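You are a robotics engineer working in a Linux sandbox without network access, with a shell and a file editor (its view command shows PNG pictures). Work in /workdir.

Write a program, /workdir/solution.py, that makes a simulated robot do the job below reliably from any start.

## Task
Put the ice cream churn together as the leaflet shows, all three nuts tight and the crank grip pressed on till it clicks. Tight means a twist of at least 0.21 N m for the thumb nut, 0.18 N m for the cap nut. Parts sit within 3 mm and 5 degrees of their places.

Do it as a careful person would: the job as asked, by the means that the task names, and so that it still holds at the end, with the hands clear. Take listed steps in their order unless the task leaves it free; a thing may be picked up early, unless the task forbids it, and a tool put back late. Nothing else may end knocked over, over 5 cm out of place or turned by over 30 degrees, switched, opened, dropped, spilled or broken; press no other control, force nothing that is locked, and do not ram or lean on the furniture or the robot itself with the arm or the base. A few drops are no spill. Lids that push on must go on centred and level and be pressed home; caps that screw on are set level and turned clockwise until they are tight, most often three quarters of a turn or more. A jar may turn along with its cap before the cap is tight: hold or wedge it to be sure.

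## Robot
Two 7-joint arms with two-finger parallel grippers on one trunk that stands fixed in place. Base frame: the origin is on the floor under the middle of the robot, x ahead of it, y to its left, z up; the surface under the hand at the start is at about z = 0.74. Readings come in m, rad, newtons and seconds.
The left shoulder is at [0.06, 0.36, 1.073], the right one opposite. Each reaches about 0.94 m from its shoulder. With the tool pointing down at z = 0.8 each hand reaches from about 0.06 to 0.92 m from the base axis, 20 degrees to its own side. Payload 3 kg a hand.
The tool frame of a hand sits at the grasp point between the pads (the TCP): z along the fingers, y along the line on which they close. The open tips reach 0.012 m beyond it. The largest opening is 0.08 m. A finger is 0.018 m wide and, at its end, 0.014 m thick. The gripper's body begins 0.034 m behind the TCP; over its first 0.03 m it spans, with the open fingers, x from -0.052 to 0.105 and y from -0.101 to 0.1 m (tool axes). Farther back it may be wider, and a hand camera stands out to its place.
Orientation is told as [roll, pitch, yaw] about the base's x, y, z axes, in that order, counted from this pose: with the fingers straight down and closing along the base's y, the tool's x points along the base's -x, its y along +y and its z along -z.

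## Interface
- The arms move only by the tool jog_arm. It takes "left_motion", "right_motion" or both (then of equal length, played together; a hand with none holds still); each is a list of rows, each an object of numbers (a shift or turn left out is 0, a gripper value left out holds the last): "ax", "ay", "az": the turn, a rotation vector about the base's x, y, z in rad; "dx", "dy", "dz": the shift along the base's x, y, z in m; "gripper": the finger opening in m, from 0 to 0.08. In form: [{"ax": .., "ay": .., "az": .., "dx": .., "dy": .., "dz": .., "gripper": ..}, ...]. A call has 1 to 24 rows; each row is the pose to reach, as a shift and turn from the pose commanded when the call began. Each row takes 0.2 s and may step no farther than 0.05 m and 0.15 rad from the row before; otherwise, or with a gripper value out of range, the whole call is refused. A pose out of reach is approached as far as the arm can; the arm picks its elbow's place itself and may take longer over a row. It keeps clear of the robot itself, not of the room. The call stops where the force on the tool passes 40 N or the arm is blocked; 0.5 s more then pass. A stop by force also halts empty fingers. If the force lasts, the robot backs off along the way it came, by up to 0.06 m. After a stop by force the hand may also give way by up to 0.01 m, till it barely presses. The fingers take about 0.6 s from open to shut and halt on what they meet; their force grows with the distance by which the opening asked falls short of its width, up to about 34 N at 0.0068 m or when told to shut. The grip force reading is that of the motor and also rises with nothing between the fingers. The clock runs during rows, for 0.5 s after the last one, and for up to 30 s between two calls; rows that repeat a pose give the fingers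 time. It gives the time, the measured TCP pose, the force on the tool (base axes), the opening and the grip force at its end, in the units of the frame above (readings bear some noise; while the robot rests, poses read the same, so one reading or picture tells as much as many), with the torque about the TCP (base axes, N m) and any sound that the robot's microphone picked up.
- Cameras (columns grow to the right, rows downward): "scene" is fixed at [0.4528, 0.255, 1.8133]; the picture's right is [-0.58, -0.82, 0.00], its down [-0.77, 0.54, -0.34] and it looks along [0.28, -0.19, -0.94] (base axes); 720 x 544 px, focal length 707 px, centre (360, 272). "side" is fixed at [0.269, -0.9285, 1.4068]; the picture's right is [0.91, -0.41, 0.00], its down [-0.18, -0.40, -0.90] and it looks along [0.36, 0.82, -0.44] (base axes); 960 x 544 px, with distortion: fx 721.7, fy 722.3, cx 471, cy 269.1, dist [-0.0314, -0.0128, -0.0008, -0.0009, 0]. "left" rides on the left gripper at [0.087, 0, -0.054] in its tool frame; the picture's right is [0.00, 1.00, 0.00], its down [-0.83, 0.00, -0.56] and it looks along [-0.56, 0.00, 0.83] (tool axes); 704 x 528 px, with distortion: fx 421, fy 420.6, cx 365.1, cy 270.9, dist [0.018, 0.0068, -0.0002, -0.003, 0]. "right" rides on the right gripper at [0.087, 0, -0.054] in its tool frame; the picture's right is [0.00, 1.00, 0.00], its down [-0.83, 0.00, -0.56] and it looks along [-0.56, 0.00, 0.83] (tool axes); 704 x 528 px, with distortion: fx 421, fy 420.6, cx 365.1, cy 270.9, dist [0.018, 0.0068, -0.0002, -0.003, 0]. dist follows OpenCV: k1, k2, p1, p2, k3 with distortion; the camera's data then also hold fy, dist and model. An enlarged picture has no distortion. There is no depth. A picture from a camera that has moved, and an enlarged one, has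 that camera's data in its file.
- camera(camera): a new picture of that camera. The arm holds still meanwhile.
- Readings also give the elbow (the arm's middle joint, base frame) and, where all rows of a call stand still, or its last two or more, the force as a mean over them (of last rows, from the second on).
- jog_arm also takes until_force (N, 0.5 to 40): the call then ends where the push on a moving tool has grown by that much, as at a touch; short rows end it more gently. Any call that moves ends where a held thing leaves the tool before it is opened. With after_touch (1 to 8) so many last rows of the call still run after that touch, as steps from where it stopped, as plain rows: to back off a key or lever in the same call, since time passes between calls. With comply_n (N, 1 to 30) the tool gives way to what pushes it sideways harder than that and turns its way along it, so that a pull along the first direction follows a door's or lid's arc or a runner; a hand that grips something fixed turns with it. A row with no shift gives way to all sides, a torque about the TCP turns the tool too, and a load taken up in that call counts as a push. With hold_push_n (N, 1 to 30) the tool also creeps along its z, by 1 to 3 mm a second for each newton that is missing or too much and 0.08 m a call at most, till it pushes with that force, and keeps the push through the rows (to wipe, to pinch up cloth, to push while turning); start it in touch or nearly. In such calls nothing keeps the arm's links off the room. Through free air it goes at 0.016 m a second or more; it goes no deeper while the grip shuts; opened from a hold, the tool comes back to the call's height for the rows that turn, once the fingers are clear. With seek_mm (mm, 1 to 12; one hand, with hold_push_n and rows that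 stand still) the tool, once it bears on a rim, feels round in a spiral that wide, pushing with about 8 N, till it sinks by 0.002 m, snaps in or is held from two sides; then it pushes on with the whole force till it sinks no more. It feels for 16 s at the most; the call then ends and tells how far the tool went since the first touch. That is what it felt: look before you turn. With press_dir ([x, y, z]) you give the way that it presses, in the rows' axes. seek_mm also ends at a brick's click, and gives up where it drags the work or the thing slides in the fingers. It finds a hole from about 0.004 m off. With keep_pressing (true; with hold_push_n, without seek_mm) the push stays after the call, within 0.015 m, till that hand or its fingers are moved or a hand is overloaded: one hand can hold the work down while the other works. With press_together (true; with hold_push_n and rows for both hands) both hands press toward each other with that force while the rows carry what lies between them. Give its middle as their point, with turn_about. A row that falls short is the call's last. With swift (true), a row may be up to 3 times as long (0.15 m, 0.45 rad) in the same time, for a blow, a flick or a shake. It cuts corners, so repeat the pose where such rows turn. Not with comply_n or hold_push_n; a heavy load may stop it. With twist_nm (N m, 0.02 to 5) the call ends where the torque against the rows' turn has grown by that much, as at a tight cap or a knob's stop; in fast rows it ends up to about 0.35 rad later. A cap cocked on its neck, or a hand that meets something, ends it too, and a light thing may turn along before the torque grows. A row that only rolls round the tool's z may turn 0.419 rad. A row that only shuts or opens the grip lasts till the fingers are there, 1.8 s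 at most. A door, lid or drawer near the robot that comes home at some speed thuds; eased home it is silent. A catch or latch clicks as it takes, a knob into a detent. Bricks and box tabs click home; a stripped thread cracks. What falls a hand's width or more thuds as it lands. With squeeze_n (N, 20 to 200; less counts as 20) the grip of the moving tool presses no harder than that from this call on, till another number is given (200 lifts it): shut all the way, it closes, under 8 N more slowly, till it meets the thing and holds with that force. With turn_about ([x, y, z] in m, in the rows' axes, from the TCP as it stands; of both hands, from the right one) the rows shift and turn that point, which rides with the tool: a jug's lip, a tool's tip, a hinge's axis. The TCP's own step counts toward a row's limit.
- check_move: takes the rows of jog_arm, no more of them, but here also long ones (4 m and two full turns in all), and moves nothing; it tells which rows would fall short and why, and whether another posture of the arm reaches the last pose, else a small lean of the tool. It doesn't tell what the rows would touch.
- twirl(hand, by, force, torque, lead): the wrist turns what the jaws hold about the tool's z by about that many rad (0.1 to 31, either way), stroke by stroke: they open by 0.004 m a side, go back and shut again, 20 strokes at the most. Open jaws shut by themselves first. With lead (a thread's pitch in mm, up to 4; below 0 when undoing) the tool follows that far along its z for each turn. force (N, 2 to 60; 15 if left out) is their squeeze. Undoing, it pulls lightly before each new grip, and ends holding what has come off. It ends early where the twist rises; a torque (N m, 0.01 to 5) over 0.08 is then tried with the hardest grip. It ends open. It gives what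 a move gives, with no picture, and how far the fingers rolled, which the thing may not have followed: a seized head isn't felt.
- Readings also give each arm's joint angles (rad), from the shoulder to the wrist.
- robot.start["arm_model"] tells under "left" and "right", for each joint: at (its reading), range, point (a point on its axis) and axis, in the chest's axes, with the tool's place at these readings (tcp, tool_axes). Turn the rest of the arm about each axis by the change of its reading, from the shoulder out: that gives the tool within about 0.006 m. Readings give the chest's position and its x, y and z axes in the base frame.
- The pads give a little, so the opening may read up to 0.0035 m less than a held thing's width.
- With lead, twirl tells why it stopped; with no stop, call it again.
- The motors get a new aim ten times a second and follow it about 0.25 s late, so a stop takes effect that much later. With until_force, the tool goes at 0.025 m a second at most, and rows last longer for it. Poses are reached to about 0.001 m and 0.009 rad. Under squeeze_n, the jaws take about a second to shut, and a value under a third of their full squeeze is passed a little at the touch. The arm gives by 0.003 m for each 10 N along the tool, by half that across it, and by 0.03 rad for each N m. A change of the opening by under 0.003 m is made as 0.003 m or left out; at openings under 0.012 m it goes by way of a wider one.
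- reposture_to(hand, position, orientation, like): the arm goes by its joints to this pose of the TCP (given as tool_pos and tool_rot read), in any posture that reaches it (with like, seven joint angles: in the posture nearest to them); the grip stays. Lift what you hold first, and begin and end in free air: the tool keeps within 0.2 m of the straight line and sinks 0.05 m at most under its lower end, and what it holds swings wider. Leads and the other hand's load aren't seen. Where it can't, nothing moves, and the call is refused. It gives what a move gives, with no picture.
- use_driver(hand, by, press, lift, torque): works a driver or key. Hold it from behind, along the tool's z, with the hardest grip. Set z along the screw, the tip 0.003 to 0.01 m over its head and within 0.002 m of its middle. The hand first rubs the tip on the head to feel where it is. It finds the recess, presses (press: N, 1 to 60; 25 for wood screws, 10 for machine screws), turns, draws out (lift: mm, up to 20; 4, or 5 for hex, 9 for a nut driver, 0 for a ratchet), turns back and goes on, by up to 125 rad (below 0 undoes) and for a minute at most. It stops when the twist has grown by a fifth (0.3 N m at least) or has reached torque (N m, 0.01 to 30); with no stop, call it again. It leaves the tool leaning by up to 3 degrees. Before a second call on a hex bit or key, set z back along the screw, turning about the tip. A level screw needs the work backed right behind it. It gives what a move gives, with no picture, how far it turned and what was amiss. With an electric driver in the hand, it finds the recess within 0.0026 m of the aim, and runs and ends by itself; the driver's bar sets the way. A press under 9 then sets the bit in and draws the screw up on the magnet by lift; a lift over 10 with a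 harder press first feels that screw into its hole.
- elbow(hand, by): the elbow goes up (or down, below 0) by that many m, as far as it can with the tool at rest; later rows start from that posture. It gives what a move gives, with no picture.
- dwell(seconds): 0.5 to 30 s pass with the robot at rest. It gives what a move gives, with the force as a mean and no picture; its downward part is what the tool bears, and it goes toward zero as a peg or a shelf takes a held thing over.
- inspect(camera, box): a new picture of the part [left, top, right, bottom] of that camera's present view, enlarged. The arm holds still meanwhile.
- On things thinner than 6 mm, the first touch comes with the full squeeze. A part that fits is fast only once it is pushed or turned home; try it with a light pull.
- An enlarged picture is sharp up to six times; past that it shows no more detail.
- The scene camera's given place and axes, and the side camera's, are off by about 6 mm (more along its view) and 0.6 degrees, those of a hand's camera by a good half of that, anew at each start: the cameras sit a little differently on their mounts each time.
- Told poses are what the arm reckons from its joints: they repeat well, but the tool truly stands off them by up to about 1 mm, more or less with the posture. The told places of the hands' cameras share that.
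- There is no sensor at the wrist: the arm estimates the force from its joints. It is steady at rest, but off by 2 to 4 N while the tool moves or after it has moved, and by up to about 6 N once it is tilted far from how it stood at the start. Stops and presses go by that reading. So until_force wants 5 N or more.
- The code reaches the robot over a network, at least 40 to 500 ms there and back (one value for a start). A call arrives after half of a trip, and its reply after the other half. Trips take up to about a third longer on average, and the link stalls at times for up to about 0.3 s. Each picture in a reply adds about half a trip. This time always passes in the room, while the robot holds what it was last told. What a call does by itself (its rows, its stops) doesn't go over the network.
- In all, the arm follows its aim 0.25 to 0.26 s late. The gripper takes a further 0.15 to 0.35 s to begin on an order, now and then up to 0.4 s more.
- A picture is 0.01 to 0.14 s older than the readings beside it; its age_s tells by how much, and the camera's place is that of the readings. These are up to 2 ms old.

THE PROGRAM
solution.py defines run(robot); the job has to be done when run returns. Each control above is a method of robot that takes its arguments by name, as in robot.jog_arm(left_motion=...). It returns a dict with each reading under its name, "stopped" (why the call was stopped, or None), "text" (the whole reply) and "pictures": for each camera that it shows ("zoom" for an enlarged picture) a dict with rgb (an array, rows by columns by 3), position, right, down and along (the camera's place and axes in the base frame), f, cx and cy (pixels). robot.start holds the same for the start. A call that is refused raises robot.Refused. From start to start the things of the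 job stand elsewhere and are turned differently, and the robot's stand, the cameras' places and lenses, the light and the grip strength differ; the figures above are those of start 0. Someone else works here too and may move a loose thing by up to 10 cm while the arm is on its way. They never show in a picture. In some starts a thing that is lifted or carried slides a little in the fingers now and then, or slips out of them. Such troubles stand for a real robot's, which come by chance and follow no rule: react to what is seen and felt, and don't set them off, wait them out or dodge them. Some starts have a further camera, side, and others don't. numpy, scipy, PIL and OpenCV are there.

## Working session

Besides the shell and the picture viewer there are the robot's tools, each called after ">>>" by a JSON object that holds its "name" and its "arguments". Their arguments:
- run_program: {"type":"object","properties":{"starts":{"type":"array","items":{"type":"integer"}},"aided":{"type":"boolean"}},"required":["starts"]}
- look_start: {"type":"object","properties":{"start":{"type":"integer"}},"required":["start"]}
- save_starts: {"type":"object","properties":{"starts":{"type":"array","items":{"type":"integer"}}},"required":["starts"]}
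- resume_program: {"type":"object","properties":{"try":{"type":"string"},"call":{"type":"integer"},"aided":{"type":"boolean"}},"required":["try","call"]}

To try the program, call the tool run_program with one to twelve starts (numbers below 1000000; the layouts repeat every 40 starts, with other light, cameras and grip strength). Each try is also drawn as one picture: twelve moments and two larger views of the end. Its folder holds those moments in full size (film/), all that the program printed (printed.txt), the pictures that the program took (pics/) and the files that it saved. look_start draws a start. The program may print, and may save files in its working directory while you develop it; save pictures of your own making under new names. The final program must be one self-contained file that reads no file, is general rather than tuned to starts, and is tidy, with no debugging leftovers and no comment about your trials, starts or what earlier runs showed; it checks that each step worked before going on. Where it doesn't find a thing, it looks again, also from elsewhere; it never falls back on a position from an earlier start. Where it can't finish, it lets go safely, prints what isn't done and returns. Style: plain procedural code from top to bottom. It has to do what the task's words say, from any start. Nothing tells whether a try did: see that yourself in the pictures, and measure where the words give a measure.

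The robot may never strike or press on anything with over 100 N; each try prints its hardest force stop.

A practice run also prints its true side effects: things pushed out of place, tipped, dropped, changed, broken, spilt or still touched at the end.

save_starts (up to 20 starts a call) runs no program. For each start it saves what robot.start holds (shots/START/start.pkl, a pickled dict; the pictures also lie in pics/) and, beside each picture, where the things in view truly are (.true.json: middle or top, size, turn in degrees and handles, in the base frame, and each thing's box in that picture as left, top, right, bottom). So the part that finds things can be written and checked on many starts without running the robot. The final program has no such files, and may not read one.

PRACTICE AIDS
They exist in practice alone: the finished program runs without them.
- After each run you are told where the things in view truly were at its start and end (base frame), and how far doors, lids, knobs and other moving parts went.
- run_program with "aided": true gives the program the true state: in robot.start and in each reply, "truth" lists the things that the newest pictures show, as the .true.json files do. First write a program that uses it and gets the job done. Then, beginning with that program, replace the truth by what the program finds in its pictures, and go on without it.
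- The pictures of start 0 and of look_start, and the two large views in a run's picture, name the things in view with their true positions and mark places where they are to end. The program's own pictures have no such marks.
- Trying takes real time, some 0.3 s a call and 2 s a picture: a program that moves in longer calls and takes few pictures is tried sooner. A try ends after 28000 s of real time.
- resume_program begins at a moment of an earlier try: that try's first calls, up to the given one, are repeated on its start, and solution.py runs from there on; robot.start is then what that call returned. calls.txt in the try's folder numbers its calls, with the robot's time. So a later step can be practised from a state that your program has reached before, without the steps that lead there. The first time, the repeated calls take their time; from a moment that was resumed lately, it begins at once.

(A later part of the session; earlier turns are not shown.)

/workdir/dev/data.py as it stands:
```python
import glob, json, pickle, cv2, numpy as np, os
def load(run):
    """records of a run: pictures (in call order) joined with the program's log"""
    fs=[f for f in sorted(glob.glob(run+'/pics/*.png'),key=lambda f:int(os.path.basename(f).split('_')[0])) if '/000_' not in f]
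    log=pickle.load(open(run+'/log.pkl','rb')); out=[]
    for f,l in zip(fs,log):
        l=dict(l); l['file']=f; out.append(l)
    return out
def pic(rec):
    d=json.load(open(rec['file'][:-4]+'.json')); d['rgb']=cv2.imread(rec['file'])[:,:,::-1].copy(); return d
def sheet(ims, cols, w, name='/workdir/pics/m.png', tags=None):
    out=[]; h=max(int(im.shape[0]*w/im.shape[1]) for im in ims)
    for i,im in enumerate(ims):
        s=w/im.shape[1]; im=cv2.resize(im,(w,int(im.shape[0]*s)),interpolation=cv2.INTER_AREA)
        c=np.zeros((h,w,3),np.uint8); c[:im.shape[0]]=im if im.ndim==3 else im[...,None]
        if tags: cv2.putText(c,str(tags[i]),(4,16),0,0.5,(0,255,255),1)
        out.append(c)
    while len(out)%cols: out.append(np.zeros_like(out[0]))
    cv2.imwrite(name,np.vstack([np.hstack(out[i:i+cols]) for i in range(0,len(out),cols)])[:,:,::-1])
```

```bash
cd /workdir; ls; ls src dev runs; wc -l src/*
```

```text
dev
pics
runs
shots
show.py
solution.py
src
start0
dev:
base0.py
data.py
ds.py
k2.py
kin.py
mont.py
pr
rec.py
sv.pkl
test_find.py
tune.py
viz.py

runs:
002_start0
004_start0
005_start0
006_start0
007_start0
008_start12
009_start12
010_start12
011_start12
012_start12
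013_start12
014_start12
015_start12
016_start12
017_start0
017_start1
017_start10
017_start11
017_start2
017_start3
017_start4
017_start5
017_start6
017_start7
017_start8
017_start9
018_start1
018_start2
018_start3
018_start5
018_start7
018_start9

src:
10_geometry.py
20_shapes.py
30_fit.py
35_find.py
40_motion.py
   46 src/10_geometry.py
  121 src/20_shapes.py
  165 src/30_fit.py
   87 src/35_find.py
  176 src/40_motion.py
  595 total
```

```bash
cd /workdir; cat src/10_geometry.py src/20_shapes.py
```

```text
"""Puts the ice cream churn together as its leaflet shows.

The left arm assembles. The right arm brings over what the left cannot reach
and holds the crank while the cap nut is tightened. Parts are found by fitting
the edges of their known shapes to the pictures of the hand cameras.
"""
import cv2
import numpy as np
from scipy.spatial import ConvexHull
from scipy.spatial.transform import Rotation

# ---------------------------------------------------------------- frames

TABLE = 0.74
DOWN = np.diag([-1.0, 1.0, -1.0, 1.0])
inv = np.linalg.inv
norm = np.linalg.norm


def frame(position=(0, 0, 0), turn=(0, 0, 0)):
    pose = np.eye(4)
    pose[:3, :3] = Rotation.from_rotvec(turn).as_matrix()
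    pose[:3, 3] = position
    return pose


def upright(x, y, z, yaw=0.0):
    return frame((x, y, z), (0, 0, yaw))


def apply(pose, points):
    return np.asarray(points, float) @ pose[:3, :3].T + pose[:3, 3]


def turn_of(pose):
    return Rotation.from_matrix(pose[:3, :3]).as_rotvec()


def yaw_of(pose):
    return np.arctan2(pose[1, 0], pose[0, 0])


def wrap(angle, period=2 * np.pi):
    return (angle + period / 2) % period - period / 2


# ---------------------------------------------------------------- shapes of the parts (given in mm)
# A part's frame has its origin under its middle, z up and x along its length.


def loop(corners, z):
    corners = np.vstack([corners, corners[:1]])
    return np.c_[corners, np.full(len(corners), z)] / 1000


def circle(radius, z, x=0.0, sides=36, lobes=0.0):
    angles = np.arange(sides) * 2 * np.pi / sides
    radii = radius - lobes * np.cos(6 * angles)
    return loop(np.c_[x + radii * np.cos(angles), radii * np.sin(angles)], z)


def oblong(half_x, half_y, z, x=0.0, cut=0.01):
    half = np.array([(half_x, cut - half_y), (half_x, half_y - cut), (half_x - cut, half_y), (cut - half_x, half_y)])
    return loop(np.vstack([half, -half]) + (x, 0), z)


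def turned(profile, x=0.0, sides=24):
    return [circle(radius, z, x, sides) for radius, z in profile]


def spaced(lines, count):
    """So many points, evenly spread along the lines, with their tangents."""
    starts = np.vstack([line[:-1] for line in lines])
    spans = np.vstack([np.diff(line, axis=0) for line in lines])
    lengths = norm(spans, axis=1) + 1e-9
    ends = np.cumsum(lengths)
    along = (np.arange(count) + 0.5) * ends[-1] / count
    index = np.searchsorted(ends, along)
    tangents = spans[index] / lengths[index, None]
    return starts[index] + spans[index] - tangents * (ends[index] - along)[:, None], tangents


def solid(rings):
    corners = np.vstack(rings)
    return corners, np.unique(ConvexHull(corners).equations.round(7), axis=0)


def shape(bodies=(), lines=(), masks=()):
    """bodies are convex stacks of rings that show their outline, masks only hide, lines are further edges."""
    rings = []
    for body in (*bodies, *masks):
        for low, high in zip(body, body[1:]):
            count = int(abs(high[0, 2] - low[0, 2]) / 0.008) + 2
            rings += [low + (high - low) * share for share in np.linspace(0, 1, count)]
    length = sum(norm(np.diff(ring, axis=0), axis=1).sum() for ring in rings)
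    cloud = spaced(rings, int(length / 0.004))[0]
    footprint = loop(1000 * cloud[ConvexHull(cloud[:, :2]).vertices, :2], 0)
    return dict(solids=[solid(body) for body in bodies], masks=[solid(body) for body in masks],
                lines=list(lines), cloud=cloud, footprint=footprint)


STUD_X = 0.096
PIN_X = 0.0547


def crank_plate(z):
    head, end = circle(13.8, z, 0, 12)[3:10], circle(10.9, z, 54.5, 12)[[9, 10, 11, 0, 1, 2, 3]]
    return np.vstack([head, end, head[:1]])


def tub_shape():
    bodies = [turned([(78, 0), (86, 96.8)], sides=48)]
    for x in (-96, 96):
        bodies += [[oblong(12, 12, z, x, 1) for z in (59, 136)], turned([(3, 136), (3, 160), (2, 162)], x, 12)]
    return shape(bodies, [circle(86, 96.8, sides=48), circle(76, 96.8, sides=48)])


def dasher_shape():
    bodies = [turned([(7, 19), (7, 132)]), [oblong(4.3, 4.3, z) for z in (132, 141)],
              turned([(3, 141), (3, 151), (2, 153)], sides=12)]
    for side in (-1, 1):
        bodies.append([oblong(4.2, 2.5, z, side * 33.8) for z in (20, 81)])
        bodies += [[oblong(12, 2.5, z + up, side * 18.5) for up in (0, 8.5)] for z in (20, 46.2, 72.5)]
    return shape(bodies, [circle(7, 132), oblong(4.3, 4.3, 141)])


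THUMB_NUT = shape(masks=[[circle(12.5, z, lobes=0.95) for z in (4.3, 15)], turned([(9, 0), (9, 4.3)])],
                  lines=[circle(13.1, 14.7, lobes=0.95), circle(13.1, 4.3, lobes=0.95), circle(3.35, 15, lobes=0.25)])
SHAPES = {
    "tub": tub_shape(),
    "canister": shape(masks=[turned([(44.9, 0), (44.9, 100)], sides=48)],
                      lines=[circle(44.9, 100, sides=48), circle(42.4, 100, sides=48)]),
    "dasher": dasher_shape(),
    "stand": shape([turned([(40, 0), (40, 21)], sides=36)], [circle(40, 21)]),
    "lid": shape([turned([(47, 6.6), (47, 10.1)], sides=48), turned([(15.7, 10.1), (15.7, 25)])],
                 [circle(15.7, 25), circle(7.6, 25)]),
    "bridge": shape([[oblong(112, 16, z, cut=6) for z in (0.5, 12)]],
                    [oblong(112, 16, 12, cut=6), circle(8.2, 12), circle(3.75, 12, -96), circle(3.75, 12, 96)]),
    "first nut": THUMB_NUT,
    "second nut": THUMB_NUT,
    "crank": shape([[crank_plate(0), crank_plate(11.5)], turned([(4, 11.5), (4, 34.6), (2.9, 37)], 54.7, 12)],
                   [crank_plate(11.5), oblong(4.75, 4.75, 11.5)]),
    "cap nut": shape([[circle(12.8, 0, lobes=0.95), circle(12.8, 17, lobes=0.95), circle(4, 21)]],
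                     [circle(12.8, 17, lobes=0.95)]),
    "grip": shape([turned([(10.4, 0), (10.4, 12.2), (12.9, 30.5), (12, 41.6), (9.6, 44.5), (6.5, 46)])]),
}

PAD_EDGES = np.array([[(5.9, 40, 11.7), (5.9, 50.3, 11.7)], [(8.5, 40, -5), (8.5, 49.3, -5)],
                      [(-8.5, 40, -5), (-8.5, 48, -5)], [(-8.5, 40, -5), (-8.5, 40, 1)],
                      [(8.5, 49.3, -5), (8.5, 49.3, 9)], [(8.5, 48, -5), (-8.5, 48, -5)],
                      [(8.5, 54, -5), (8.5, 54, 9)]]) / 1000
OPEN_PADS = dict(lines=[edge * (1, side, 1) for edge in PAD_EDGES for side in (-1, 1)], solids=[], masks=[])


def hand_boxes(opening):
    """Lower and upper corners, in the tool's frame, of the fingers (first four), body, camera and wrist."""
    inner = 500 * opening
    finger = np.array([[(-9, inner, -5), (9, inner + 14, 12)], [(-11, inner + 8, -34), (11, inner + 27, -5)]])
    rest = np.array([[(-32, -102, -100), (32, 102, -34)], [(-53, -28, -100), (-32, 28, -45)],
                     [(30, -17, -90), (108, 17, -35)], [(-60, -60, -260), (60, 60, -100)]])
    return np.sort(np.vstack([finger, finger * (1, -1, 1), rest]), axis=1) / 1000


def box_corners(boxes):
    return np.array([[(box[i, 0], box[j, 1], box[k, 2]) for i, j, k in np.ndindex(2, 2, 2)] for box in boxes])
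```

```bash
cd /workdir; cat src/30_fit.py src/35_find.py
```

```text
# ---------------------------------------------------------------- fitting shapes to pictures

MOUNT = frame((0.0866, 0, -0.0535)) @ frame(turn=(0, -0.5966, 0)) @ frame(turn=(0, 0, np.pi / 2))


def prepare(shot, camera):
    """A picture with its camera's pose, its colour gradients and a field of edge directions."""
    rgb = cv2.GaussianBlur(shot["rgb"].astype(np.float32), (0, 0), 1.0)
    level = cv2.GaussianBlur(rgb, (0, 0), 4.0) + 12
    sharp = rgb - 0.7 * cv2.GaussianBlur(rgb, (0, 0), 3.0)
    gradients = []
    for order in ((1, 0), (0, 1)):
        gradient = cv2.Sobel(sharp, cv2.CV_32F, *order, scale=1 / 8) / level
        grey = gradient.mean(2, keepdims=True)
        gradients.append(np.dstack([grey, 1.5 * (gradient - grey)]))
    gx, gy = gradients
    xx, yy, xy = (gx * gx).sum(2), (gy * gy).sum(2), (gx * gy).sum(2)
    tensor = np.dstack([xx - yy, 2 * xy, xx + yy])
    field = tensor[..., :2] / (tensor[..., 2:] + 0.012 ** 2)
    return dict(rgb=rgb, tensor=tensor, field={0: field}, camera=camera, blockers=[],
                f=shot["f"], centre=np.array([shot["cx"], shot["cy"]]))


def pixels(picture, points):
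    """Where points, given in the camera's frame, show in its picture."""
    return picture["centre"] + picture["f"] * points[..., :2] / np.maximum(points[..., 2:], 1e-3)


def project(picture, points):
    return pixels(picture, apply(inv(picture["camera"]), points))


def sample(image, places):
    """The image's values at a table of places."""
    places = places.astype(np.float32)
    return np.concatenate([cv2.remap(image, places[first:first + 30000], None, cv2.INTER_LINEAR)
                           for first in range(0, len(places), 30000)])


def hidden(points, eye, solids):
    """Which points one of the convex solids hides from the eye."""
    covered = np.zeros(len(points), bool)
    for _, planes in solids:
        here = points @ planes[:, :3].T + planes[:, 3] + 0.0002
        there = planes[:, :3] @ eye + planes[:, 3] + 0.0002
        crossing = here / (here - there + 1e-12)
        covered |= np.where(here > there, crossing, 0).max(1).clip(0) < np.where(here > there, 1, crossing).min(1)
    return covered


def edges(shape, pose, picture, count=300):
    """Points and tangents, in the shape's frame, along the edges that the picture should show, and their share."""
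    to_camera = inv(picture["camera"]) @ pose
    lines = list(shape["lines"])
    for corners, _ in shape["solids"]:
        order = cv2.convexHull(pixels(picture, apply(to_camera, corners)).astype(np.float32), returnPoints=False)
        lines.append(corners[np.r_[order.ravel(), order[0]]])
    points, tangents = spaced(lines, count)
    seen = ~hidden(points, inv(to_camera)[:3, 3], shape["solids"] + shape["masks"])
    facing = seen.sum()
    for solids, place in picture["blockers"]:
        seen &= ~hidden(apply(inv(place) @ pose, points), apply(inv(place), picture["camera"][:3, 3]), solids)
    place = pixels(picture, apply(to_camera, points))
    seen &= ((place > 3) & (place < np.array(picture["rgb"].shape[1::-1]) - 4)).all(1)
    return points[seen], tangents[seen], seen.sum() / max(facing, 1)


def places_and_normals(picture, points, tangents):
    place = pixels(picture, points)
    way = pixels(picture, points + 1e-4 * tangents) - place
    way /= norm(way, axis=-1, keepdims=True) + 1e-9
    return place, way[..., ::-1] * (1, -1)


def agreement(image, normals):
    """How strongly edges, read from a tensor or a field, run across the given normals."""
    return image[..., 0] * (normals[..., 0] ** 2 - normals[..., 1] ** 2) + image[..., 1] * 2 * normals.prod(-1)


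def offsets(spans, steps):
    """A grid of small motions, as poses, over shifts and turns of up to the given spans."""
    axes = [np.arange(-(span // step), span // step + 1) * step for span, step in zip(spans, steps)]
    grid = np.stack(np.meshgrid(*axes, indexing="ij"), -1).reshape(-1, 6)
    poses = np.tile(np.eye(4), (len(grid), 1, 1))
    poses[:, :3, :3] = Rotation.from_rotvec(grid[:, 3:]).as_matrix()
    poses[:, :3, 3] = grid[:, :3]
    return poses


def search(shape, pose, picture, candidates, step):
    """The merit of each candidate pose, all of them close to the given one."""
    points, tangents, share = edges(shape, pose, picture, 200)
    if len(points) < 12:
        return np.zeros(len(candidates))
    blur = 0.5 * step * picture["f"] / norm(pose[:3, 3] - picture["camera"][:3, 3])
    blur = round(2 * max(blur, 0.8)) / 2
    fields = picture["field"]
    if blur not in fields:
        fields[blur] = cv2.GaussianBlur(fields[0], (0, 0), blur) * np.hypot(1, blur / 1.2)
    to_camera = (inv(picture["camera"]) @ candidates).astype(np.float32)
    turns = to_camera[:, :3, :3].transpose(0, 2, 1)
    place, normals = places_and_normals(picture, points @ turns + to_camera[:, None, :3, 3], tangents @ turns)
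    return share * agreement(sample(fields[blur], place), normals).clip(-0.3, 1).mean(1)


def nearest_edges(shape, pose, picture, window):
    """For each edge point: how far off the picture's edge lies (m), its strength and its lever on the pose."""
    points, tangents, _ = edges(shape, pose, picture, 500)
    if len(points) < 12:
        return np.zeros(0), np.zeros(0), np.zeros((0, 6))
    to_camera = inv(picture["camera"]) @ pose
    seen = apply(to_camera, points)
    place, normals = places_and_normals(picture, seen, tangents @ to_camera[:3, :3].T)
    pixel = seen[:, 2] / picture["f"]
    reach = max(window / np.median(pixel), 1.5)
    steps = np.arange(-np.ceil(1.6 * reach) - 1, np.ceil(1.6 * reach) + 2)
    tensor = sample(picture["tensor"], place[:, None] + steps[:, None] * normals[:, None])
    power = agreement(tensor, normals[:, None]).clip(0)
    size = np.sqrt(power)
    peaks = (size[:, 1:-1] >= size[:, :-2]) & (size[:, 1:-1] > size[:, 2:])
    strength = peaks * (power / (tensor[..., 2] + 0.012 ** 2))[:, 1:-1]
    best = (strength * size[:, 1:-1] ** 0.5 * np.exp(-(steps[1:-1] / reach) ** 2)).argmax(1)
    rows = np.arange(len(points))
    before, top, after = (size[rows, best + k] for k in range(3))
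    miss = (steps[best + 1] + 0.5 * (after - before) / np.maximum(2 * top - before - after, 1e-9)) * pixel
    push = np.c_[normals, -(normals * seen[:, :2]).sum(1) / seen[:, 2]] @ to_camera[:3, :3]
    return miss, strength[rows, best], np.c_[push, np.cross(points, push)]


def refine(shape, pose, picture, spread, basis=None, window=0.0015):
    """Moves a pose until the shape's edges lie on those of the picture; gives it with a score from 0 to 1.

    spread is the pose's uncertainty in shift and turn, along the axes of basis (default: its own).
    """
    basis = pose if basis is None else basis
    inner, spread, motion = inv(basis) @ pose, np.maximum(spread, 1e-7), np.zeros(6)
    for scale in (1, 0.7, 0.5, 0.35, 0.25, 0.25):
        pose = basis @ frame(motion[:3], motion[3:]) @ inner
        miss, strength, lever = nearest_edges(shape, pose, picture, window * scale)
        if len(miss) < 12:
            return pose, 0.0
        push = lever[:, :3] @ inner[:3, :3].T
        lever = np.c_[push, lever[:, 3:] @ inner[:3, :3].T + np.cross(inner[:3, 3], push)] * spread
        change = np.zeros(6)
        for _ in range(4):
            left = miss - lever @ change
            weight = strength / (1 + (left / (0.5 * window * scale)) ** 2) ** 2 / (0.4 * window) ** 2
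            change = np.linalg.solve((lever.T * weight) @ lever + np.eye(6), (lever.T * weight) @ miss - motion / spread)
        motion = motion + change * spread
    slack = max(0.3 * window, 1.2 * norm(pose[:3, 3] - picture["camera"][:3, 3]) / picture["f"])
    score = np.mean(strength * np.exp(-((miss - lever @ change) / slack) ** 2))
    return basis @ frame(motion[:3], motion[3:]) @ inner, score


def fit(shape, guess, picture, spans, step=0.001, basis=None, spread=None):
    """Searches round a guess, as far as the spans of shift and turn along the axes of basis, and refines the best."""
    basis = guess if basis is None else basis
    points = apply(inv(basis) @ guess, edges(shape, guess, picture)[0])
    levers = [max(norm(np.cross(axis, points), axis=1).max(initial=0), 0.004) for axis in np.eye(3)]
    motions = offsets(spans, [step] * 3 + [1.2 * step / lever for lever in levers])
    best = basis @ motions[search(shape, guess, picture, basis @ motions @ inv(basis) @ guess, step).argmax()]
    spread = np.maximum(np.multiply(spans, 0.5), (0.0003, 0.0003, 0.0003, 0, 0, 0)) if spread is None else spread
    return refine(shape, best @ inv(basis) @ guess, picture, spread, best, max(0.0015, 1.5 * step))


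# ---------------------------------------------------------------- finding parts on the table

def spots(radius, z, count=6):
    return circle(radius, z, sides=count)[:-1]


def points_mm(*points):
    return np.array(points) / 1000


# For each part: its colour, points on it that show this colour, the turn after which it looks the same
# (0 if it is round) and the step in which its turn is tried. Larger parts come first.
LOOKS = {
    "tub": ("red", points_mm(*[(x, y, 134) for x in (-102, -90, 90, 102) for y in (-7, 7)]), 180, 5),
    "bridge": ("red", points_mm(*[(x, y, 12) for x in (-104, -55, -20, 20, 55, 104) for y in (-9, 9)]), 180, 3),
    "canister": ("steel", spots(36, 100, 10), 0, 1),
    "lid": ("cream", spots(38, 10, 10), 0, 1),
    "dasher": ("cream", points_mm(*[(x, 0, 81) for x in (-33, -24, -15, 15, 24, 33)]), 180, 12),
    "crank": ("red", points_mm((-9, 0, 11), (10, 8, 11), (10, -8, 11), (28, 0, 11), (42, 7, 11), (42, -7, 11)), 360, 8),
    "first nut": ("brass", spots(8, 14), 60, 20),
    "second nut": ("brass", spots(8, 14), 60, 20),
    "cap nut": ("black", spots(8, 18), 60, 20),
    "grip": ("brown", np.vstack([spots(7, 42, 4), spots(5, 15, 4)]), 0, 1),
}
DASHER_FOOT = 0.004


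def colour_mask(picture, colour):
    """Where the picture has this colour, judged against the wood of the table, which fills most of it."""
    logs = np.log(picture["rgb"] + 6)
    tint = np.dstack([logs.mean(2), logs[..., 0] - logs[..., 1], logs[..., 1] - logs[..., 2]])
    light, red, yellow = np.moveaxis(tint - np.median(tint[60:350:4, ::4].reshape(-1, 3), axis=0), 2, 0)
    mask = {"wood": (abs(red) < 0.1) & (abs(yellow) < 0.1),
            "red": red > 0.22,
            "steel": (red < -0.09) & (yellow < -0.2),
            "cream": (red < -0.06) & (yellow < -0.06) & (light > -0.9),
            "brass": (yellow > 0.18) & (red < 0.25),
            "black": (light < -0.3) & (red < -0.05) & (yellow < -0.12),
            "brown": (light < -0.4) & (red > -0.1) & (red < 0.25)}[colour]
    return cv2.dilate(mask.astype(np.float32), np.ones((3, 3)))


def seen_past(picture, *left_out):
    """The picture, told that the fingers and all known things but these may hide what is looked for."""
    blockers = [(SHAPES[name]["solids"] + SHAPES[name]["masks"], pose)
                for name, pose in things.items() if name not in left_out]
    return dict(picture, blockers=picture["blockers"] + blockers)


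def locate(name, guess, picture, span=0.006, turn=0.1):
    """Fits a standing part to a picture, from a guess that may be off by span and turn."""
    turn = turn if LOOKS[name][2] else 0
    return fit(SHAPES[name], guess, seen_past(picture, name), (span, span, 0, 0, 0, turn), max(span / 8, 0.001))


def find(name, picture):
    """Searches all of the table in a picture for a standing part; gives its likeliest pose and a score."""
    colour, keys, period, turn_step = LOOKS[name]
    view = seen_past(picture, name)
    mask, wood = colour_mask(picture, colour), colour_mask(picture, "wood")
    around = 1.05 * spaced([SHAPES[name]["footprint"]], 16)[0]
    around *= 1 + 0.008 / norm(around, axis=1, keepdims=True)
    foot = TABLE + (DASHER_FOOT if name == "dasher" else 0)
    x, y = np.meshgrid(np.arange(0.53, 1.0, 0.004), np.arange(-0.42, 0.68, 0.004))
    grid = np.c_[x.ravel(), y.ravel(), np.full(x.size, foot)]
    tried = []
    for yaw in np.radians(np.arange(0, max(period, 1), turn_step)):
        places = grid
        for image, points, least in ((mask, keys[:2], 0.4), (mask, keys, 0.72), (wood, around, 0.45)):
            if len(places):
                shown = project(picture, places[:, None] + apply(upright(0, 0, 0, yaw), points))
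                places = places[sample(image, shown).mean(1) > least]
        for solids, pose in view["blockers"]:
            tops = apply(inv(pose), places + (0, 0, keys[0, 2]))
            places = places[~hidden(tops, apply(inv(pose), picture["camera"][:3, 3]), solids)]
        tiles = np.floor(places[:, :2] / 0.04) @ (1, 100)
        for tile in np.unique(tiles):
            candidates = np.tile(upright(0, 0, 0, yaw), (np.sum(tiles == tile), 1, 1))
            candidates[:, :3, 3] = places[tiles == tile]
            merit = search(SHAPES[name], candidates[len(candidates) // 2], view, candidates, 0.004)
            tried.append((merit.max(), candidates[merit.argmax()]))
    tried.sort(key=lambda entry: -entry[0])
    fits = [locate(name, pose, picture, 0.005, np.radians(turn_step)) for _, pose in tried[:8]]
    fits = [(pose, score * edges(SHAPES[name], pose, view)[2]) for pose, score in fits]
    return max(fits, key=lambda fit: fit[1], default=(None, 0.0))
```

```bash
cd /workdir; cat src/40_motion.py; cat dev/rec.py dev/viz.py dev/ds.py
```

```text
# ---------------------------------------------------------------- moving the arms

SHOULDERS = {"left": np.array([0.06, 0.36, 1.073]), "right": np.array([0.06, -0.36, 1.073])}
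SIGN = {"left": 1, "right": -1}
OTHER = {"left": "right", "right": "left"}
REACH = 0.706
ROW_KEYS = ("dx", "dy", "dz", "ax", "ay", "az")

state = {}
things = {}


def send(control, **arguments):
    reply = getattr(state["robot"], control)(**arguments)
    if "left_tool_pos" in reply:
        state["readings"] = reply
    return reply


def reading(hand, name):
    return state["readings"][hand + "_" + name]


def tool(hand):
    return frame(reading(hand, "tool_pos"), Rotation.from_euler("xyz", reading(hand, "tool_rot")).as_rotvec()) @ DOWN


def hand_pose(x, y, z, yaw=0.0, pitch=0.0):
    """A tool pose with the fingers down; a pitch below 0 swings them away from the camera's side."""
    return upright(x, y, z, yaw) @ frame(turn=(0, pitch, 0)) @ DOWN


def shifted(pose, dx=0.0, dy=0.0, dz=0.0):
    return frame((dx, dy, dz)) @ pose


def heading(hand, pose):
    way = pose[:3, 3] - SHOULDERS[hand]
    return np.arctan2(way[1], way[0])


def stretch(hand, pose):
    """How far the arm has to stretch from its shoulder to its wrist for this pose of the tool."""
    way = pose[:3, 3] - 0.207 * pose[:3, 2] - SHOULDERS[hand]
    along = way @ pose[:3, 2]
    return np.hypot(along, norm(way - along * pose[:3, 2]) - 0.088)


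def yaw_and_lean(pose):
    axis = np.cross((0, 0, -1.0), pose[:3, 2])
    lean = axis * np.arctan2(norm(axis), -pose[2, 2]) / max(norm(axis), 1e-9)
    return yaw_of(frame(turn=-lean) @ pose @ DOWN), lean


def wrist_turn(hand, pose):
    """The tool's yaw, counted from the middle of the wrist's range, which spans 2.86 rad either way."""
    return wrap(yaw_and_lean(pose)[0] - heading(hand, pose) + SIGN[hand] * 0.785)


def between(hand, start, end, step=0.045):
    """Poses from start to end, turning the way round that stays within the wrist's range."""
    yaws = [wrist_turn(hand, pose) + heading(hand, pose) - SIGN[hand] * 0.785 for pose in (start, end)]
    first, last = (np.r_[pose[:3, 3], yaw_and_lean(pose)[1], yaw] for pose, yaw in zip((start, end), yaws))
    change = last - first
    count = int(max(norm(change[:3]) / step, norm(change[3:6]) / 0.14 + abs(change[6]) / 0.14)) + 1
    steps = (first + change * (index + 1) / count for index in range(count))
    return [frame(values[:3], values[3:6]) @ upright(0, 0, 0, values[6]) @ DOWN for values in steps]


def row(start, end):
    return dict(zip(ROW_KEYS, map(float, np.r_[end[:3, 3] - start[:3, 3], turn_of(end @ inv(start))])))


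def jog(hand, rows, **options):
    return send("jog_arm", **{hand + "_motion": rows}, **options)


def follow(hand, poses, opening=None, **options):
    """Moves the tool through the poses; gives the last reply, which tells of a stop."""
    poses = [tool(hand)] + list(poses)
    for first in range(0, len(poses) - 1, 20):
        rows = [row(poses[first], pose) for pose in poses[first + 1:first + 21]]
        if opening is not None:
            rows = [dict(values, gripper=opening) for values in rows]
        reply = jog(hand, rows, **options)
        if reply["stopped"]:
            break
    return reply


def move(hand, target, step=0.045, **options):
    return follow(hand, between(hand, tool(hand), target, step), **options)


def settle(hand, target):
    """Takes out what a move has left of error."""
    for _ in range(3):
        error = inv(tool(hand)) @ target
        if norm(error[:3, 3]) < 0.0006 and norm(turn_of(error)) < 0.004:
            break
        move(hand, target)


def grip(hand, opening):
    jog(hand, [dict(gripper=float(opening))])
    return reading(hand, "opening")


# ---------------------------------------------------------------- keeping clear

def obstacles(*left_out):
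    """Points on all known things, and on a slope behind them that stands for the leaflet."""
    clouds = [apply(pose, SHAPES[name]["cloud"]) for name, pose in things.items() if name not in left_out]
    y, height = np.meshgrid(np.arange(-0.4, 0.5, 0.02), np.arange(0, 0.28, 0.02))
    clouds.append(np.c_[state["back"] + 0.7 * height.ravel(), y.ravel(), TABLE + height.ravel()])
    return np.vstack(clouds)


def clearance(pose, boxes, cloud):
    """The least distance (up to 0.04 m) from boxes that ride with the pose to the points."""
    points = apply(inv(pose), cloud)
    points = points[((points > boxes[:, 0].min(0) - 0.04) & (points < boxes[:, 1].max(0) + 0.04)).all(1)]
    outside = np.maximum(boxes[:, None, 0] - points, points - boxes[:, None, 1]).clip(0)
    return np.sqrt((outside ** 2).sum(2).min(initial=0.04 ** 2))


def load_boxes(hand):
    """The hand's boxes, with one more for what it holds."""
    boxes = hand_boxes(max(reading(hand, "opening"), 0.0))
    if hand in state["held"]:
        name, in_hand = state["held"][hand]
        points = apply(in_hand, SHAPES[name]["cloud"])
        boxes = np.vstack([boxes, [[points.min(0), points.max(0)]]])
    return boxes


def within_reach(hand, pose):
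    """The pose, drawn toward the shoulder as far as it takes to reach it."""
    back = -0.005 * np.array([np.cos(heading(hand, pose)), np.sin(heading(hand, pose))])
    while stretch(hand, pose) > REACH + 0.004:
        pose = shifted(pose, *back)
    return pose


def route(hand, target, opening):
    """The lowest way up, across and down to the target that passes everything with room to spare."""
    start = tool(hand)
    boxes = np.vstack([load_boxes(hand), hand_boxes(opening or 0.0)])
    cloud = obstacles(*[name for name, _ in state["held"].values()])
    lowest = max(start[2, 3], target[2, 3], TABLE + 0.06)
    for height in np.arange(lowest, max(lowest, 1.1) + 0.01, 0.02):
        up, over = (within_reach(hand, shifted(pose, dz=height - pose[2, 3])) for pose in (start, target))
        room = min([0.025] + [clearance(pose, boxes, cloud) - 0.002 for pose in (start, target) if pose[2, 3] > height - 0.01])
        if all(clearance(pose, boxes, cloud) >= max(room, 0.012) for pose in [up] + between(hand, up, over, 0.015)):
            break
    poses = []
    for first, last in ((start, up), (up, over), (over, target)):
        if norm(first - last) > 0.003 or last is target:
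            poses += between(hand, first, last) + [last]
    return poses


def travel(hand, target, opening=None):
    """Goes through free air to the target, which has open room above it."""
    reply = follow(hand, route(hand, target, opening), opening)
    if reply["stopped"] and "fingers" not in reply["stopped"] and hand not in state["held"]:
        raise RuntimeError("the %s arm was stopped on its way: %s" % (hand, reply["stopped"]))
    return reply


def park(hand):
    target = hand_pose(0.47, SIGN[hand] * 0.42, 1.03)
    if norm(tool(hand) - target) > 0.05:
        travel(hand, target)



# ---- dev recorder
import pickle as _pk, traceback as _tb
LOG=[]
_send=send
def send(control, **a):
    r=_send(control, **a)
    if r.get('pictures') and control in ('inspect','camera'):
        h=a['camera']; rd=state['readings']
        LOG.append(dict(tag=state.get('tag'),hand=h,truth=r.get('truth'),opening=rd.get(h+'_opening'),mount=state.get('mount',{}).get(h),
                        things={k:v.copy() for k,v in things.items()},held=dict(state.get('held',{})),time=rd['time'],call=state.get('calls',0)+1))
    state['calls']=state.get('calls',0)+1
    if r.get('stopped') and 'as much as was asked' not in r['stopped']: print('  [stop]',state['calls'],r['stopped'])
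    for l in r['text'].split('\n'):
        if 'out of reach' in l or 'heard' in l: print('  [text]',state['calls'],l[:160])
    return r
NAMES={'churn tub':'tub','churn canister':'canister','dasher':'dasher','canister lid':'lid','churn bridge':'bridge','churn crank':'crank','thumb nut':'thumb nut','cap nut':'cap nut','crank grip':'grip','dasher stand':'stand'}
def true_pose(t):
    T=upright(t['centre'][0],t['centre'][1],t['foot_top_z'][0],np.radians(t['yaw']))
    if NAMES[t['name']] in ('thumb nut','cap nut'): return T
    return T@frame((-.026,0,0)) if NAMES[t['name']]=='crank' else T
def true_things(truth):
    out={}
    for t in truth:
        n=NAMES.get(t['name'])
        if n=='thumb nut': n='second nut' if 'first nut' in out else 'first nut'
        if n: out[n]=true_pose(t)
    return out
import sys, glob, types, cv2, numpy as np
sys.path.insert(0,'/workdir/dev')
from data import *
np.set_printoptions(precision=4,suppress=True,linewidth=220)
def source(upto=99):
    return ''.join(open(f).read() for f in sorted(glob.glob('/workdir/src/*.py')) if int(f.split('/')[-1][:2])<=upto)
M=types.ModuleType('M'); exec(compile(source(),'solution','exec'),M.__dict__)
def told(p):
    T=np.eye(4); T[:3,:3]=M.Rotation.from_matrix(np.array([p['right'],p['down'],p['along']]).T).as_matrix(); T[:3,3]=p['position']; return T
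def draw(picture, items, scale=1, gamma=0.7, crop=None):
    im=(255*(np.clip(picture['rgb'],0,255)/255.)**gamma).astype(np.uint8)
    im=cv2.resize(im,None,fx=scale,fy=scale,interpolation=cv2.INTER_CUBIC); allp=[]
    for k,(shape,pose) in enumerate(items):
        pts,_,_=M.edges(shape,pose,picture,500)
        if not len(pts): continue
        uv=(M.project(picture,M.apply(pose,pts))+.5)*scale-.5; allp.append(uv)
        for u,v in uv: cv2.circle(im,(int(u*16),int(v*16)),12,[(0,255,255),(0,255,0),(80,80,255),(255,0,255)][k%4],-1,cv2.LINE_AA,4)
    if crop and allp:
        uv=np.vstack(allp); c=(uv.min(0)+uv.max(0))/2; w=max((uv.max(0)-uv.min(0))*[1,4/3])/2*crop
        A=np.array([[1,0,w-c[0]],[0,1,w*.75-c[1]]]); im=cv2.warpAffine(im,A,(int(2*w),int(1.5*w)))
    return im
from viz import *
exec(open('/workdir/dev/rec.py').read().split('NAMES=')[1].join(['NAMES=','']),M.__dict__)
def calib(rec, spread=[.004]*3+[.006]*3):
    P=M.prepare(pic(rec),M.MOUNT)
    c=M.offsets((.010,.010,.014,0,0,0),(.001,)*3+(1,)*3)
    m=M.search(M.OPEN_PADS,np.eye(4),P,c,.001); T=c[m.argmax()]
    T,sc=M.refine(M.OPEN_PADS,T,P,spread,basis=T@M.MOUNT,window=.001)
    return M.inv(T)@M.MOUNT, sc
def dataset(run):
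    R=load(run); mount={}; out=[]
    for r in R:
        if r['tag']=='pads': mount[r['hand']]=calib(r)[0]
        elif r['hand'] in mount:
            p=pic(r); tool=told(p)@M.inv(M.MOUNT); P=M.prepare(p,tool@mount[r['hand']]); P['tool']=tool
            P['blockers']=[([M.solid([c]) for c in M.box_corners(M.hand_boxes(r['opening'])[:4])],tool)]
            P['rec']=r; out.append(P)
    return out
def truth_of(P,name):
    r=P['rec']; T0=r['things'].get(name); key={'first nut':'thumb nut','second nut':'thumb nut'}.get(name,name)
    c=[M.true_pose(t) for t in r['truth'] if M.NAMES.get(t['name'])==key]
    if not c: return T0
    return min(c,key=lambda T:np.linalg.norm(T[:2,3]-T0[:2,3])) if T0 is not None else c[0]
```

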